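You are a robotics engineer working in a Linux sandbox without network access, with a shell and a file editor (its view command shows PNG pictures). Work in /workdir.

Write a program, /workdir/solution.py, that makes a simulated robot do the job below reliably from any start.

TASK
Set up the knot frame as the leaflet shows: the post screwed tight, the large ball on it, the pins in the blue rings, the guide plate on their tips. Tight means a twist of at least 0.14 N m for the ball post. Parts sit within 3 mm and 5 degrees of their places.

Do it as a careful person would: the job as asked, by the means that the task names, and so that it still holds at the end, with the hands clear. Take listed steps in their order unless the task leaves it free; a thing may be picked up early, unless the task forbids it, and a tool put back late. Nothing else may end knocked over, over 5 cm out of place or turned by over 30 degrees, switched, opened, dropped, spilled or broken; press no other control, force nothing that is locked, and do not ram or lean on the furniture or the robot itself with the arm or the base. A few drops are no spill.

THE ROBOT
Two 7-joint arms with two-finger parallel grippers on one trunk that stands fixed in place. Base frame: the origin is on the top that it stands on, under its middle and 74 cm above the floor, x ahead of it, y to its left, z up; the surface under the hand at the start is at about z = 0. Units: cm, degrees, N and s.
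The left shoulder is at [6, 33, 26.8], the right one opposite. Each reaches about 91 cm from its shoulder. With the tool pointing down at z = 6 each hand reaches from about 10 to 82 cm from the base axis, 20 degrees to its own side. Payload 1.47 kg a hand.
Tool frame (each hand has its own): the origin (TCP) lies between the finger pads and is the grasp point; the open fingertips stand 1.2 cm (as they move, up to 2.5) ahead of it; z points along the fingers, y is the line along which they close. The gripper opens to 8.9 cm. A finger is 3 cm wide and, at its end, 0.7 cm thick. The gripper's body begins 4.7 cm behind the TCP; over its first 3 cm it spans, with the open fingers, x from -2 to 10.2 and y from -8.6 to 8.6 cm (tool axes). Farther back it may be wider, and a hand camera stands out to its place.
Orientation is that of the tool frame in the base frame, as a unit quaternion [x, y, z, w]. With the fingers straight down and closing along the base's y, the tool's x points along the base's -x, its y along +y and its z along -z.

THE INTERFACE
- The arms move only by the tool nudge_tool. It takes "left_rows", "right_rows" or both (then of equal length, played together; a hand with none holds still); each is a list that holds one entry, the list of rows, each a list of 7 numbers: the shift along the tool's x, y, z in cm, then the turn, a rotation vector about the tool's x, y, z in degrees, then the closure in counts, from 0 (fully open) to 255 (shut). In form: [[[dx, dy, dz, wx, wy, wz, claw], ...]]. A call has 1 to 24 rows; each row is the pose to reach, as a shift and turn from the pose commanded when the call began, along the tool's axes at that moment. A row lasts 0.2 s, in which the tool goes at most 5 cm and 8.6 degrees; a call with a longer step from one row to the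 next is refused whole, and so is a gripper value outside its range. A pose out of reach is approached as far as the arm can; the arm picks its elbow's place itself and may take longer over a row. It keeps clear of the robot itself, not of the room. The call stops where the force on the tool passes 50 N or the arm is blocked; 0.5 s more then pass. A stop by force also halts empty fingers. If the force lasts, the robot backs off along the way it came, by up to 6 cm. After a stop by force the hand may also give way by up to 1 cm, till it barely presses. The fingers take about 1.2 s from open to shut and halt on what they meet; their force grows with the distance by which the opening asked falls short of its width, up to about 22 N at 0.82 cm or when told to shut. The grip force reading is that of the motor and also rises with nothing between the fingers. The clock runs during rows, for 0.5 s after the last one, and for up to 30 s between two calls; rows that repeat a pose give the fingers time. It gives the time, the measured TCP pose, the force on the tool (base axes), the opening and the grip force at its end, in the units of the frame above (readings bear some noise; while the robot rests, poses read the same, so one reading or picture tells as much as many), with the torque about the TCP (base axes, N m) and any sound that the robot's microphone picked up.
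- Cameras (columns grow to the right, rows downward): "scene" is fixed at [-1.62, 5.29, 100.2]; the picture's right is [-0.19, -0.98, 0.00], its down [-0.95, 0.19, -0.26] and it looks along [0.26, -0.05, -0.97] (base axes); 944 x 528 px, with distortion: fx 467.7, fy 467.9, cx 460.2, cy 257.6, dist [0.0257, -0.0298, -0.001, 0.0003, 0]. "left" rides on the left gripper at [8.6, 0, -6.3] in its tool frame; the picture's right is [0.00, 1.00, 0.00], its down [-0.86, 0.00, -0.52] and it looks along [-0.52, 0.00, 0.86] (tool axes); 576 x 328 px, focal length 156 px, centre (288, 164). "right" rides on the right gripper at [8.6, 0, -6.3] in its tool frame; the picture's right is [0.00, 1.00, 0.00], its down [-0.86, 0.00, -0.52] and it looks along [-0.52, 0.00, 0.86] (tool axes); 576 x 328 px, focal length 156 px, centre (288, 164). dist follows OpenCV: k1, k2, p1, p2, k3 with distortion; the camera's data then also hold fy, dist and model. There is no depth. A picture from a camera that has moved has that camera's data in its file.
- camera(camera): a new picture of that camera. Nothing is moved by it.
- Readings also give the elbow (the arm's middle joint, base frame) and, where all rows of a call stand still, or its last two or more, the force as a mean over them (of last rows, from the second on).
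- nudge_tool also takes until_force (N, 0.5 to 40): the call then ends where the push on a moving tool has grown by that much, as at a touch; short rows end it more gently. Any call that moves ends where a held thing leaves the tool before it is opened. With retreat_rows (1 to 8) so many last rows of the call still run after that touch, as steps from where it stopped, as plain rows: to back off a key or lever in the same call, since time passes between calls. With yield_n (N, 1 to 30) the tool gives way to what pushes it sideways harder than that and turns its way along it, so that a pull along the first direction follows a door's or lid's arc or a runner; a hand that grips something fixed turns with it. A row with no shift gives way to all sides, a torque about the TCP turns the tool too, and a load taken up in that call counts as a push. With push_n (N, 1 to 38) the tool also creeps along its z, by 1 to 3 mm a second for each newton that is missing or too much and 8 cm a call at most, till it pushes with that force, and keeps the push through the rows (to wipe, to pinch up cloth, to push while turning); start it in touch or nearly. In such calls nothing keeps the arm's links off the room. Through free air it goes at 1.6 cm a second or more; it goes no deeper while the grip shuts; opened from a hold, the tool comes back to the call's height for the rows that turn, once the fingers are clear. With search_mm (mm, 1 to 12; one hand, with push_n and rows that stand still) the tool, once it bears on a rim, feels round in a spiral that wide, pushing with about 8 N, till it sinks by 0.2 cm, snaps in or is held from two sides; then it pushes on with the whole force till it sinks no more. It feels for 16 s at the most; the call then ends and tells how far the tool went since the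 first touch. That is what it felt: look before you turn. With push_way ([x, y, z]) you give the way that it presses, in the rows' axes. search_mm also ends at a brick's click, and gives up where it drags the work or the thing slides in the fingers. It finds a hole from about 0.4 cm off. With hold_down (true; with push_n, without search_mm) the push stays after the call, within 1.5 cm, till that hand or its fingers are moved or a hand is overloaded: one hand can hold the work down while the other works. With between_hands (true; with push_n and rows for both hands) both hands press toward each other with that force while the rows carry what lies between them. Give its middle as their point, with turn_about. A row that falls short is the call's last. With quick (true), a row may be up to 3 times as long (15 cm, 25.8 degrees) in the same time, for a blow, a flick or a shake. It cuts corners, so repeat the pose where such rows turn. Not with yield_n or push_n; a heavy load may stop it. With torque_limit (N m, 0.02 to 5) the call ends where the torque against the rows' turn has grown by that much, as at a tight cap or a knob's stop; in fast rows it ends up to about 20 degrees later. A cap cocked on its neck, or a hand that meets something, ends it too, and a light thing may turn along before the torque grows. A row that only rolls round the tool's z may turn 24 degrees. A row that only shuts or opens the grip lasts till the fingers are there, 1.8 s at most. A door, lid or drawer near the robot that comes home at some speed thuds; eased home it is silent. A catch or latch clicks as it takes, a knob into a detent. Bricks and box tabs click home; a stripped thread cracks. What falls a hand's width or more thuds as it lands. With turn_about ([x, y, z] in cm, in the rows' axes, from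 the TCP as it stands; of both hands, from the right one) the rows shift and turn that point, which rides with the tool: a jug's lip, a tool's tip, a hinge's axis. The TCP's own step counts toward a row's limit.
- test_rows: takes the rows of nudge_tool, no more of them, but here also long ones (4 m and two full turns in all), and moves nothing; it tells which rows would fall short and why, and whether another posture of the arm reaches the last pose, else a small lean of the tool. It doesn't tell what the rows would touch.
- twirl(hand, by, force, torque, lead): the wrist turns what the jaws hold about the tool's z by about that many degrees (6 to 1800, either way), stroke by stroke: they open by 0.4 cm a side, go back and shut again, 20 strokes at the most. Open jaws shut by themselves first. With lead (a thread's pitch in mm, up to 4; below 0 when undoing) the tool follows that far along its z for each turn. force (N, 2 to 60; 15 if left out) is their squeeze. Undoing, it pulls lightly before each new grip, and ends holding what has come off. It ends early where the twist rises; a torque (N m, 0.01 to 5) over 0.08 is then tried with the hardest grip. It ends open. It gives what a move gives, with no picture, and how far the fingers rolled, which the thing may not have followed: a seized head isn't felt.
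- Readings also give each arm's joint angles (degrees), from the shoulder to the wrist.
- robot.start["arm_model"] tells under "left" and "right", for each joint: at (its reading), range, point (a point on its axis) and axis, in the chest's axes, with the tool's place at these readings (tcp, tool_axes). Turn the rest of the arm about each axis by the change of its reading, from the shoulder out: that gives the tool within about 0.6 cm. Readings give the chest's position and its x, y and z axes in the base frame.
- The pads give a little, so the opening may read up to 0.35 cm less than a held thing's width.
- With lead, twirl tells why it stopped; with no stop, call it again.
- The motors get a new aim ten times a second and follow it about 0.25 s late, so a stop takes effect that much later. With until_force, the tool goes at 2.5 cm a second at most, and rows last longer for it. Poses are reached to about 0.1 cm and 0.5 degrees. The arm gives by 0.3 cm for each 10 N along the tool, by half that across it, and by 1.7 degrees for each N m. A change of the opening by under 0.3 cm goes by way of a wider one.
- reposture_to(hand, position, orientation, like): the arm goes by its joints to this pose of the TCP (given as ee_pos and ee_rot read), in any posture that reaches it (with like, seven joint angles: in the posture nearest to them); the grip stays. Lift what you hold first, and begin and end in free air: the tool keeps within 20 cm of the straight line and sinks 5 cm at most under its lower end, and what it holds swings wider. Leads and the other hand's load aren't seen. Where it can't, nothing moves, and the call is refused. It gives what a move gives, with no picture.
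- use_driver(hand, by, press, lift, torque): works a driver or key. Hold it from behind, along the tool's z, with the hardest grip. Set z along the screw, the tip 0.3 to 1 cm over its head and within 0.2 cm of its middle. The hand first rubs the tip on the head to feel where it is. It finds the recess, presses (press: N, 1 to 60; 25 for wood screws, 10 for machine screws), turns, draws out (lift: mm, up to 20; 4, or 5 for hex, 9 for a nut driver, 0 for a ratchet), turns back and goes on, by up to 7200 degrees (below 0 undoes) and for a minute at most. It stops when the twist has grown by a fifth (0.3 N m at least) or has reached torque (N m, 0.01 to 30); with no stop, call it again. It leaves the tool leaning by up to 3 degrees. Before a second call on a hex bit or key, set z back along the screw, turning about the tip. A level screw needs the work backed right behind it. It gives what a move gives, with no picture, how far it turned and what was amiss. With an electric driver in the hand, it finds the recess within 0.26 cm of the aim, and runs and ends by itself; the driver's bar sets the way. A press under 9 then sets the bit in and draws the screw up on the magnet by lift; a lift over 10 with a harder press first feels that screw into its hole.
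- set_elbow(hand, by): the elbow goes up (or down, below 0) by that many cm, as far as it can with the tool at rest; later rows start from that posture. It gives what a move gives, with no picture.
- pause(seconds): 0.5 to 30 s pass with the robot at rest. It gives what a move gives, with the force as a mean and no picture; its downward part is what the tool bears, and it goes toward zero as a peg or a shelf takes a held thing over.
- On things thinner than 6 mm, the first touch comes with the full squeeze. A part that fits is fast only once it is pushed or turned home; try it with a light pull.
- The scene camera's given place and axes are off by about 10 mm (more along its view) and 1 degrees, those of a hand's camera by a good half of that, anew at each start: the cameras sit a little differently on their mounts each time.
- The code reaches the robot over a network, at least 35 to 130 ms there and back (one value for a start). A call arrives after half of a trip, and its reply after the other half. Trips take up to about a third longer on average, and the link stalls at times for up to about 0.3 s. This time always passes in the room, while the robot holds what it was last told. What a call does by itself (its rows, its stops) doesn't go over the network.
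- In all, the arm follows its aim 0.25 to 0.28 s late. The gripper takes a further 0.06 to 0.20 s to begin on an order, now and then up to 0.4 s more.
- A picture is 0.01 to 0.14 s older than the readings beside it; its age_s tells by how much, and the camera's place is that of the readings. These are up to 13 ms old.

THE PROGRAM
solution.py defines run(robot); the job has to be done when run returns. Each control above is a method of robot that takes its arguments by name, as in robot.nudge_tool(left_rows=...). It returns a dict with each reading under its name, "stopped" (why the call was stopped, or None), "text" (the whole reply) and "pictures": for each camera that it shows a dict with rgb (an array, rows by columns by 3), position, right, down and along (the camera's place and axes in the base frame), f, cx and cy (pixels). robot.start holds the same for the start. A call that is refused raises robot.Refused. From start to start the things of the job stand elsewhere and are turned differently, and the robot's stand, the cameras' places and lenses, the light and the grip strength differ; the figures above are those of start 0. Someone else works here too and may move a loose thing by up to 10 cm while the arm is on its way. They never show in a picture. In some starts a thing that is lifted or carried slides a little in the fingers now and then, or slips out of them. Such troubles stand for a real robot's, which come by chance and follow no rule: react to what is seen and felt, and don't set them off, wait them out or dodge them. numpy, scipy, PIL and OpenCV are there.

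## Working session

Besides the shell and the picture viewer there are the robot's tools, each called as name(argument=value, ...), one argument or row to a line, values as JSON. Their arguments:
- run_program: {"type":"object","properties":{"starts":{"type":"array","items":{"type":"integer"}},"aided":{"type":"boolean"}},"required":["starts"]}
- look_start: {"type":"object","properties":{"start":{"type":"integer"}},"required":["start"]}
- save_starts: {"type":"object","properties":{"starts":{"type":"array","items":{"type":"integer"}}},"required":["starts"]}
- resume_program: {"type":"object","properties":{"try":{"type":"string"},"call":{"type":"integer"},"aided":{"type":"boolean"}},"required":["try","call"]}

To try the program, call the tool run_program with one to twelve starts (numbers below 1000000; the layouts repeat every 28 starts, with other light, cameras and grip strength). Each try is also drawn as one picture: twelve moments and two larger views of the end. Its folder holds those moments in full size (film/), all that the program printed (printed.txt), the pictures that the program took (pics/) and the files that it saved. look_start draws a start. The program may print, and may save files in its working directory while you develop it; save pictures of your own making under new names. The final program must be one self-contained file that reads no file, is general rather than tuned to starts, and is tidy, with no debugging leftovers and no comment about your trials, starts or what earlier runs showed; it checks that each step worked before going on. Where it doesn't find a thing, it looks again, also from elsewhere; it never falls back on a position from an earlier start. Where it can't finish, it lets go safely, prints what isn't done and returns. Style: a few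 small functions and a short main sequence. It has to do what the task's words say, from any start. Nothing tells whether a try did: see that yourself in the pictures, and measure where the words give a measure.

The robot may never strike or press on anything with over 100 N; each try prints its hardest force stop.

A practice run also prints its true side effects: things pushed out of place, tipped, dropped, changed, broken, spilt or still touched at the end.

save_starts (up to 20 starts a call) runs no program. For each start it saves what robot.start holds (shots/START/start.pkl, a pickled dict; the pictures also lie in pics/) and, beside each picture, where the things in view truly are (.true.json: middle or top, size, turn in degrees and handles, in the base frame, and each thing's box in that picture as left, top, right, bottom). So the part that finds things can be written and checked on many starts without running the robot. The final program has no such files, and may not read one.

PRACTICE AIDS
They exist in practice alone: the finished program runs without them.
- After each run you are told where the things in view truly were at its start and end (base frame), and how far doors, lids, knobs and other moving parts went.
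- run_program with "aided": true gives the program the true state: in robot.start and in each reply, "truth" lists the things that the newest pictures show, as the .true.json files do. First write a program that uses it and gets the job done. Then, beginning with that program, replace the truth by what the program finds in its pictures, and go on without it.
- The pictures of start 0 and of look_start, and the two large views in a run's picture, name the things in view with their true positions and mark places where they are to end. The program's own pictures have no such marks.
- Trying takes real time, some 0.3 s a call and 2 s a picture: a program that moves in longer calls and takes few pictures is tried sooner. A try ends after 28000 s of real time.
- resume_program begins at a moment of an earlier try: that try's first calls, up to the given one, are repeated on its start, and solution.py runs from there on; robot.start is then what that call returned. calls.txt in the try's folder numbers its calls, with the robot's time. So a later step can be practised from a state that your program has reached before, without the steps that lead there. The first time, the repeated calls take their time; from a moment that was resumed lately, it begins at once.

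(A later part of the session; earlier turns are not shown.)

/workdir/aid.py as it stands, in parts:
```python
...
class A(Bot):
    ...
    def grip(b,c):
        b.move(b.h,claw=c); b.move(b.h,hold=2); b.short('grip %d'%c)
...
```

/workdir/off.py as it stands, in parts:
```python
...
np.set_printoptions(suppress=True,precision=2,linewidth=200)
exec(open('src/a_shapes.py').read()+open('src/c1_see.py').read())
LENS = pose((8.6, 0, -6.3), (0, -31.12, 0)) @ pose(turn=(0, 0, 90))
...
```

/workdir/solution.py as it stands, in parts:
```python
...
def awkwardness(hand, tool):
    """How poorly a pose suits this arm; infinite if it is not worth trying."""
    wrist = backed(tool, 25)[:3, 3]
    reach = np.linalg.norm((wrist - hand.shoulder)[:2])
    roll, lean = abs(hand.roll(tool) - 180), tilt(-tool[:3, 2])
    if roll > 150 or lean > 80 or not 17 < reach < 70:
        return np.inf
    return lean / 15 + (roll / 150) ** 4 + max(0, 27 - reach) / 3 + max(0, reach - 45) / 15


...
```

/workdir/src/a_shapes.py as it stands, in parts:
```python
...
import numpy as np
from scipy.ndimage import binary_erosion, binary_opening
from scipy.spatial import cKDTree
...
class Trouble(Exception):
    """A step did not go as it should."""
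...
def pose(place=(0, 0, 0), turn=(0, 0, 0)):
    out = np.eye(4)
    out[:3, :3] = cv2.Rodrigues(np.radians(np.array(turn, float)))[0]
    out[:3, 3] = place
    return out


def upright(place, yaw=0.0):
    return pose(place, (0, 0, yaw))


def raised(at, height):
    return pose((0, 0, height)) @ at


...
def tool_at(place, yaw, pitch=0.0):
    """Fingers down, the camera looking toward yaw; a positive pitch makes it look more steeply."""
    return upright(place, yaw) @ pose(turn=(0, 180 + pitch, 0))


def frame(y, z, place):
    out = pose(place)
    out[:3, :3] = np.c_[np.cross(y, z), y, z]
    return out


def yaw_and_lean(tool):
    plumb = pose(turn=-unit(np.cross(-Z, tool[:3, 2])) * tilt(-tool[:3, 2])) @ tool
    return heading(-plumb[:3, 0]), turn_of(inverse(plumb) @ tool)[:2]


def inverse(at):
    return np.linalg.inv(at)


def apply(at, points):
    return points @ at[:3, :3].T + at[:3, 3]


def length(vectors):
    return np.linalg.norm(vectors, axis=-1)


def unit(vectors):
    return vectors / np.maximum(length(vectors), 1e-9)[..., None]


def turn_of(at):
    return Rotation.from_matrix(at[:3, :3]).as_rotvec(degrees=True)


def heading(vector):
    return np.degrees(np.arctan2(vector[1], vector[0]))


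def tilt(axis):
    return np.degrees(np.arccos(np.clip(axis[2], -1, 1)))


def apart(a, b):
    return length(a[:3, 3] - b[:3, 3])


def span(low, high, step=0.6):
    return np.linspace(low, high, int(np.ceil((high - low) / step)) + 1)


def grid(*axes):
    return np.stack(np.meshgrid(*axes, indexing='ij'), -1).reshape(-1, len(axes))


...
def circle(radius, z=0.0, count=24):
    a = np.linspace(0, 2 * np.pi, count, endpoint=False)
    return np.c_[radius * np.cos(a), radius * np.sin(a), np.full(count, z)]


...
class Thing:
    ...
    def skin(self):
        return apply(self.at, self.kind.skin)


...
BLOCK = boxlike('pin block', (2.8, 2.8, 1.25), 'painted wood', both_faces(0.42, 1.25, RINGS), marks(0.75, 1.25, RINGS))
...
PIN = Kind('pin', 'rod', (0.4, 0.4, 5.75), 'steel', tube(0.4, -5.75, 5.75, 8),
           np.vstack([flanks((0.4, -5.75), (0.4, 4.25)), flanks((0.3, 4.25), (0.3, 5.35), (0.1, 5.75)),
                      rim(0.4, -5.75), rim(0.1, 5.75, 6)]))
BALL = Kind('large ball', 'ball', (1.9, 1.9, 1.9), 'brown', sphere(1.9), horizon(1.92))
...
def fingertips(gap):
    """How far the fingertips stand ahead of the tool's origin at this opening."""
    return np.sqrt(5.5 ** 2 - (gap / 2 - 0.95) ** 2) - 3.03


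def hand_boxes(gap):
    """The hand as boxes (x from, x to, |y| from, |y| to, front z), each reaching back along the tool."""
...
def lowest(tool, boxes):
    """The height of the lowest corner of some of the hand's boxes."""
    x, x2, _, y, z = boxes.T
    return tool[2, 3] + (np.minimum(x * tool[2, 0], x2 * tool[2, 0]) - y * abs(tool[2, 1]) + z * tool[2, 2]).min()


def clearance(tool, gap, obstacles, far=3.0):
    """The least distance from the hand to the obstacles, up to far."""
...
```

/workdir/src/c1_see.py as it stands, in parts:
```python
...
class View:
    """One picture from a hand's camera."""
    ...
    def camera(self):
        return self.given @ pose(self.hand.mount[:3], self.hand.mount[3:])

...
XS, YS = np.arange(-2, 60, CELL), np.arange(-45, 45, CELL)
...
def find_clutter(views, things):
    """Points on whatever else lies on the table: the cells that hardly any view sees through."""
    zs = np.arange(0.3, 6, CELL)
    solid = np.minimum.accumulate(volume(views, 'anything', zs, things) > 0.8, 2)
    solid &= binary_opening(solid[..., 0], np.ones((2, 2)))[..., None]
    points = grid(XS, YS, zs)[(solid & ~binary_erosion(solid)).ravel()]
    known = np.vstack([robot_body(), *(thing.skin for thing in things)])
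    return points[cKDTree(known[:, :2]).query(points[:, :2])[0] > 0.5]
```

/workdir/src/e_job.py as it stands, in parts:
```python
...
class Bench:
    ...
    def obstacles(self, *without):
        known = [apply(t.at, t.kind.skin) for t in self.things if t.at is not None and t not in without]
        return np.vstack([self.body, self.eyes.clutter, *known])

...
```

View /workdir/v/a.png

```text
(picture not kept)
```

```bash
cd /workdir && python3 - <<'E'
s=open('src/c1_see.py').read()
s=s.replace('''    points = grid(XS, YS, zs)[(solid & ~binary_erosion(solid)).ravel()]
''','''    solid &= binary_opening(solid[..., 0], np.ones((2, 2)))[..., None]
    points = grid(XS, YS, zs)[(solid & ~binary_erosion(solid)).ravel()]
''')
open('src/c1_see.py','w').write(s)
s=open('src/a_shapes.py').read()
s=s.replace('import binary_erosion','import binary_erosion, binary_opening')
open('src/a_shapes.py','w').write(s)
E
cat > src/c2_hand.py <<'E'


# ---------------------------------------------------------------- the hands

OPEN = 8.87


class Hand:
    def __init__(self, robot, name):
        self.robot, self.name, self.side = robot, name, 1 if name == 'left' else -1
        self.shoulder = np.array([6.0, 33.0 * self.side, 26.8])
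        self.reply, self.claw, self.parked = robot.start, 0, False
        self.held = self.grip = None    # the thing in the fingers, and its pose in the tool's frame
        picture = robot.start['pictures'][name]
        self.holder = inverse(self.tool) @ frame(picture['down'], picture['along'], picture['position'])
        self.mount = np.zeros(6)        # how the camera sits off its given place: shift and turn

    @property
    def tool(self):
        out = pose(self.reply[self.name + '_ee_pos'])
        out[:3, :3] = Rotation.from_quat(self.reply[self.name + '_ee_rot']).as_matrix()
        return out

    @property
    def gap(self):
        return self.reply[self.name + '_finger_gap']

    def look(self):
        return View(self, self.robot.camera(camera=self.name)['pictures'][self.name])

    def mirrored(self, x, y, z, yaw):
        return tool_at((x, y * self.side, z), yaw * self.side)

    def roll(self, tool):
        """The wrist's roll from the direction of the shoulder; its joint ends near 0 and 360."""
        return (yaw_and_lean(tool)[0] - heading(tool[:3, 3] - self.shoulder)) % 360

    def path(self, stops, start=None, step=4.0):
        """Poses along straight lines through the stops; the wrist turns the way its joint allows."""
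        def coordinates(tool, near):
            roll = self.roll(tool)
            if near is not None and not 25 < roll < 335 and not 60 < near < 300:
                roll += 360 * round((near - roll) / 360)
            return np.r_[tool[:3, 3], roll + heading(tool[:3, 3] - self.shoulder), yaw_and_lean(tool)[1]], roll

        by_joint = 180 + self.side * self.reply[self.name + '_joint angles'][6]
        here, roll = coordinates(self.tool, by_joint) if start is None else coordinates(start, None)
        poses = []
        for stop in stops:
            there, roll = coordinates(stop, roll)
            change = there - here
            count = int(np.ceil(max(length(change[:3]) / step, abs(change[3:]).sum() / 7.5, 1)))
            for c in here + np.outer(np.minimum(np.arange(1, count + 2) / count, 1), change):
                poses.append(tool_at(c[:3], c[3]) @ pose(turn=(c[4], c[5], 0)))
            here = there
        return poses

    def rows(self, poses):
        """The poses as steps from the measured pose, with turns that grow without a jump."""
        rows, turn = [], np.zeros(3)
        for relative in inverse(self.tool) @ np.array(poses):
            new = turn_of(relative)
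            turn = min(new, new - 360 * unit(new), key=lambda t: length(t - turn)) if length(new) > 1 else new
            rows.append([*map(float, relative[:3, 3]), *map(float, turn), self.claw])
        return {self.name + '_rows': [rows]}

    def reaches(self, stops):
        poses = self.path(stops)
        some = [poses[i] for i in np.unique(np.linspace(0, len(poses) - 1, 24).round().astype(int))]
        try:
            return 'every row is in reach' in self.robot.test_rows(**self.rows(some))['text']
        except self.robot.Refused:
            return False

    def play(self, poses, **options):
        """Runs the poses and keeps track of what is held; tells whether something stopped the hand."""
        self.parked = False
        for first in range(0, len(poses), 22):
            some = poses[first:first + 22]
            self.reply = self.robot.nudge_tool(**self.rows(some + some[-1:] * 2), **options)
            self.check_hold()
            if self.reply['stopped']:
                return True
        return False

    def check_hold(self):
        thing = self.held
        if thing:
            thing.at = self.tool @ self.grip
            if abs(self.gap - thing.kind.width + 0.1) > 0.35 or 'left the tool' in str(self.reply['stopped']):
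                self.held, thing.lost = None, True
                raise Trouble(f'the {thing.kind.name} is not in the fingers')

    def move(self, *stops):
        self.play(self.path(stops, step=2.5 if self.held else 4))
        if apart(self.tool, stops[-1]) > 1.5:
            raise Trouble(f'the {self.name} hand did not get where it should')

    def feel(self, goal, force=4.0, step=1.0):
        """Goes slowly to the goal; tells whether it touched something on the way."""
        return self.play(self.path([goal], step=step), until_force=force)

    def settle(self, goal, within=0.04):
        """Trims the last millimetres."""
        for _ in range(4):
            if apart(self.tool, goal) < within and length(turn_of(inverse(goal) @ self.tool)) < 0.4:
                return
            self.play([pose(0.25 * (self.tool - goal)[:3, 3]) @ goal], until_force=8)
        if apart(self.tool, goal) > 0.35:
            raise Trouble(f'the {self.name} hand does not come to rest where it should')

    def open_to(self, gap):
        claw = int(np.clip(round((OPEN - gap) / 0.0351), 0, 255)) if gap else 255
        if claw != self.claw:
            self.claw, self.held = claw, None
            self.play([self.tool])

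    def grasp(self, thing):
        self.open_to(0)
        self.held, self.grip = thing, inverse(self.tool) @ thing.at
        self.grip[:3, 3] -= self.grip[1, 3] * Y
        self.grip[:3, :3] = squared(self.grip, thing.kind)[:3, :3]
        self.check_hold()
E
cat > src/d_plan.py <<'E'


# ---------------------------------------------------------------- planning

def squared(grip, kind):
    """A part's pose in the tool's frame after the pads have turned it parallel to themselves."""
    if kind.form == 'box':
        normal = max(np.vstack([grip[:3, :2].T, -grip[:3, :2].T]), key=lambda axis: axis[1])
    else:
        normal = unit(Y - grip[:3, 2] * grip[1, 2]) if kind.form == 'rod' else Y
    return pose(turn=np.degrees(np.cross(normal, Y))) @ grip


def closings(kind, at):
    """The directions along which the fingers can close on a part."""
    if kind.form == 'box':
        return [side * axis for axis in at[:3, :2].T if abs(axis[2]) < 0.6 for side in (1, -1)]
    if kind is BALL or abs(at[2, 2]) > 0.996:
        return circle(1)
    return [side * unit(np.cross(Z, at[:3, 2])) for side in (1, -1)]


def grasps(thing):
    """Tool poses that take the thing between the pads, from above or leaning, each with a cost."""
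    kind, at, floor = thing.kind, thing.at, thing.skin[:, 2].min()
    pitches, holds = (0, 15, -15, 30, -30, 45, -45), [(0, 0, 0.9)]
    if kind is PIN and at[2, 2] > 0.9:
        pitches, holds = (0,), [(0, 3.4, 0.9)]
    elif kind is PIN:
        holds = [(abs(along - 2) / 4, along, 0.9) for along in span(-5.6, 5.6, 1.2)]
    elif at[2, 2] < 0.9:
        holds.append((0.5, 0, 0))
    boxes = hand_boxes(kind.width)[:1]
    for closing, pitch, (cost, along, depth) in product(closings(kind, at), pitches, holds):
        tool = frame(closing, unit(closing * closing[2] - Z), apply(at, along * Z)) @ pose(turn=(0, pitch, 0))
        tool = backed(tool, fingertips(kind.width) - depth)
        yield cost, raised(tool, max(0, floor + min(0.65, 0.3 * min(kind.half)) + 0.3 * (kind is BLOCK) - lowest(tool, boxes)))


def awkwardness(hand, tool):
    """How poorly a pose suits this arm; infinite if it is not worth trying."""
    wrist = backed(tool, 25)[:3, 3]
    reach, other = length((wrist - hand.shoulder)[:2]), length((wrist - hand.shoulder * (1, -1, 1))[:2])
    roll, lean = abs(hand.roll(tool) - 180), tilt(-tool[:3, 2])
    if roll > 150 or lean > 77 or not 17 < reach < 72:
        return np.inf
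    return lean / 15 + (roll / 150) ** 4 + max(0, 27 - reach) / 3 + max(0, reach - 45) / 15 + max(0, 20 - other) / 2


def crowding(tool, gap, obstacles):
    """How near a pose comes to other things; infinite if it touches them or the table."""
    boxes = hand_boxes(gap)
    tips, body = lowest(tool, boxes[:1]), lowest(tool, boxes[2:])
    room = clearance(tool, gap, obstacles[obstacles[:, 2] > tips - 0.02])
    return np.inf if room < 0.05 or tips < 0.03 or body < 1 else 2.5 / (room + 0.1)


def nearby(points, at, radius=28):
    return points[length(points[:, :2] - at[:2, 3]) < radius]


def spun(kind, at):
    """The poses that count as the same for this part."""
    return [at @ upright((0, 0, 0), yaw) for yaw in range(0, 360, 90 if kind.form == 'box' else 15)]


def endings(hand, kind, grip, goals, obstacles):
    """The three goals that suit this grip best, each with a cost."""
    ranked = sorted(((awkwardness(hand, goal @ inverse(grip)), goal) for goal in goals), key=lambda r: r[0])
    best = []
    for cost, goal in ranked:
        if cost == np.inf or (len(best) == 3 and cost + 0.4 > best[-1][0]):
            break
        cost += crowding(goal @ inverse(grip), kind.width + 1.0, obstacles) / 2
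        best = sorted([*best, (cost, goal)], key=lambda b: b[0])[:3]
    return [b for b in best if b[0] < np.inf]


def transfers(hands, thing, goals, obstacles, tried):
    """Ways to bring the thing to one of the goals, the best first: hand, grasp, opening, goal."""
    kind, here, there = thing.kind, nearby(obstacles, thing.at), nearby(obstacles, goals[0], 34)
    picks = []
    for cost, grasp in grasps(thing):
        crowd, gap = min((crowding(grasp, kind.width + extra, here) + 1 / extra, kind.width + extra) for extra in (0.7, 1.3, 2.6))
        lean = np.degrees(np.arccos(np.clip(-(np.array(goals) @ inverse(thing.at) @ grasp)[:, 2, 2].min(), -1, 1)))
        for hand in hands:
            repeats = sum(other is hand and abs(at - grasp).max() < 0.4 for other, at in tried)
            picks.append((cost + crowd + awkwardness(hand, grasp) + hand.parked + 3 * repeats, lean, hand, grasp, gap))
    picks = sorted((p for p in picks if p[0] < np.inf and p[1] < 77), key=lambda p: p[0] + p[1] / 15)[:30]
    ways = [(cost + more + abs(hand.roll(grasp) - hand.roll(goal @ inverse(thing.at) @ grasp)) / 400, hand, grasp, gap, goal)
            for cost, _, hand, grasp, gap in picks for more, goal in endings(hand, kind, inverse(grasp) @ thing.at, goals, there)]
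    return [way[1:] for way in sorted(ways, key=lambda w: w[0])]


def route(hand, goal, obstacles):
    """The stops of the lowest free way to the goal, for the hand and what it holds."""
    start, tree = hand.tool, cKDTree(obstacles)
    load = apply(hand.grip, hand.held.kind.skin[::3]) if hand.held else np.array([(0, 0, 4.5)])

    def room(tool):
        return clearance(tool, hand.gap, obstacles)

    def cruises(tool):
        points = apply(tool, load)
        return min(room(tool), tree.query(points, distance_upper_bound=3)[0].min(), points[:, 2].min() - 2) > 1.8

    def ascent(tool, height):
        margin = min(1.0, 0.6 * room(tool))
        for back in (backed(tool, distance) for distance in (0, 5, 10)):
            stops = [back, raised(back, max(0, height - back[2, 3]))]
            if cruises(stops[1]) and all(room(t) >= margin for t in hand.path(stops, tool, 1.5)):
                return stops

    for height in np.arange(min(start[2, 3], goal[2, 3]), 42, 2.5):
        up = ascent(start, height)
        down = up and ascent(goal, height)
        if down:
            middle = down[1].copy()
            middle[:2, 3] = 27, (start[1, 3] + goal[1, 3]) / 2
            for across in ([down[1]], [middle, down[1]]):
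                if all(map(cruises, hand.path(across, up[1], 1.5))):
                    return [b for a, b in pairwise([start, *up, *across, down[0], goal]) if not np.allclose(a, b)] or [goal]
    raise Trouble('there is no free way for the hand')
E
rm src/b_hand.py src/c_truth.py; ls src
```

```text
a_shapes.py
c1_see.py
c2_hand.py
d_plan.py
e_job.py
z_debug.py
```

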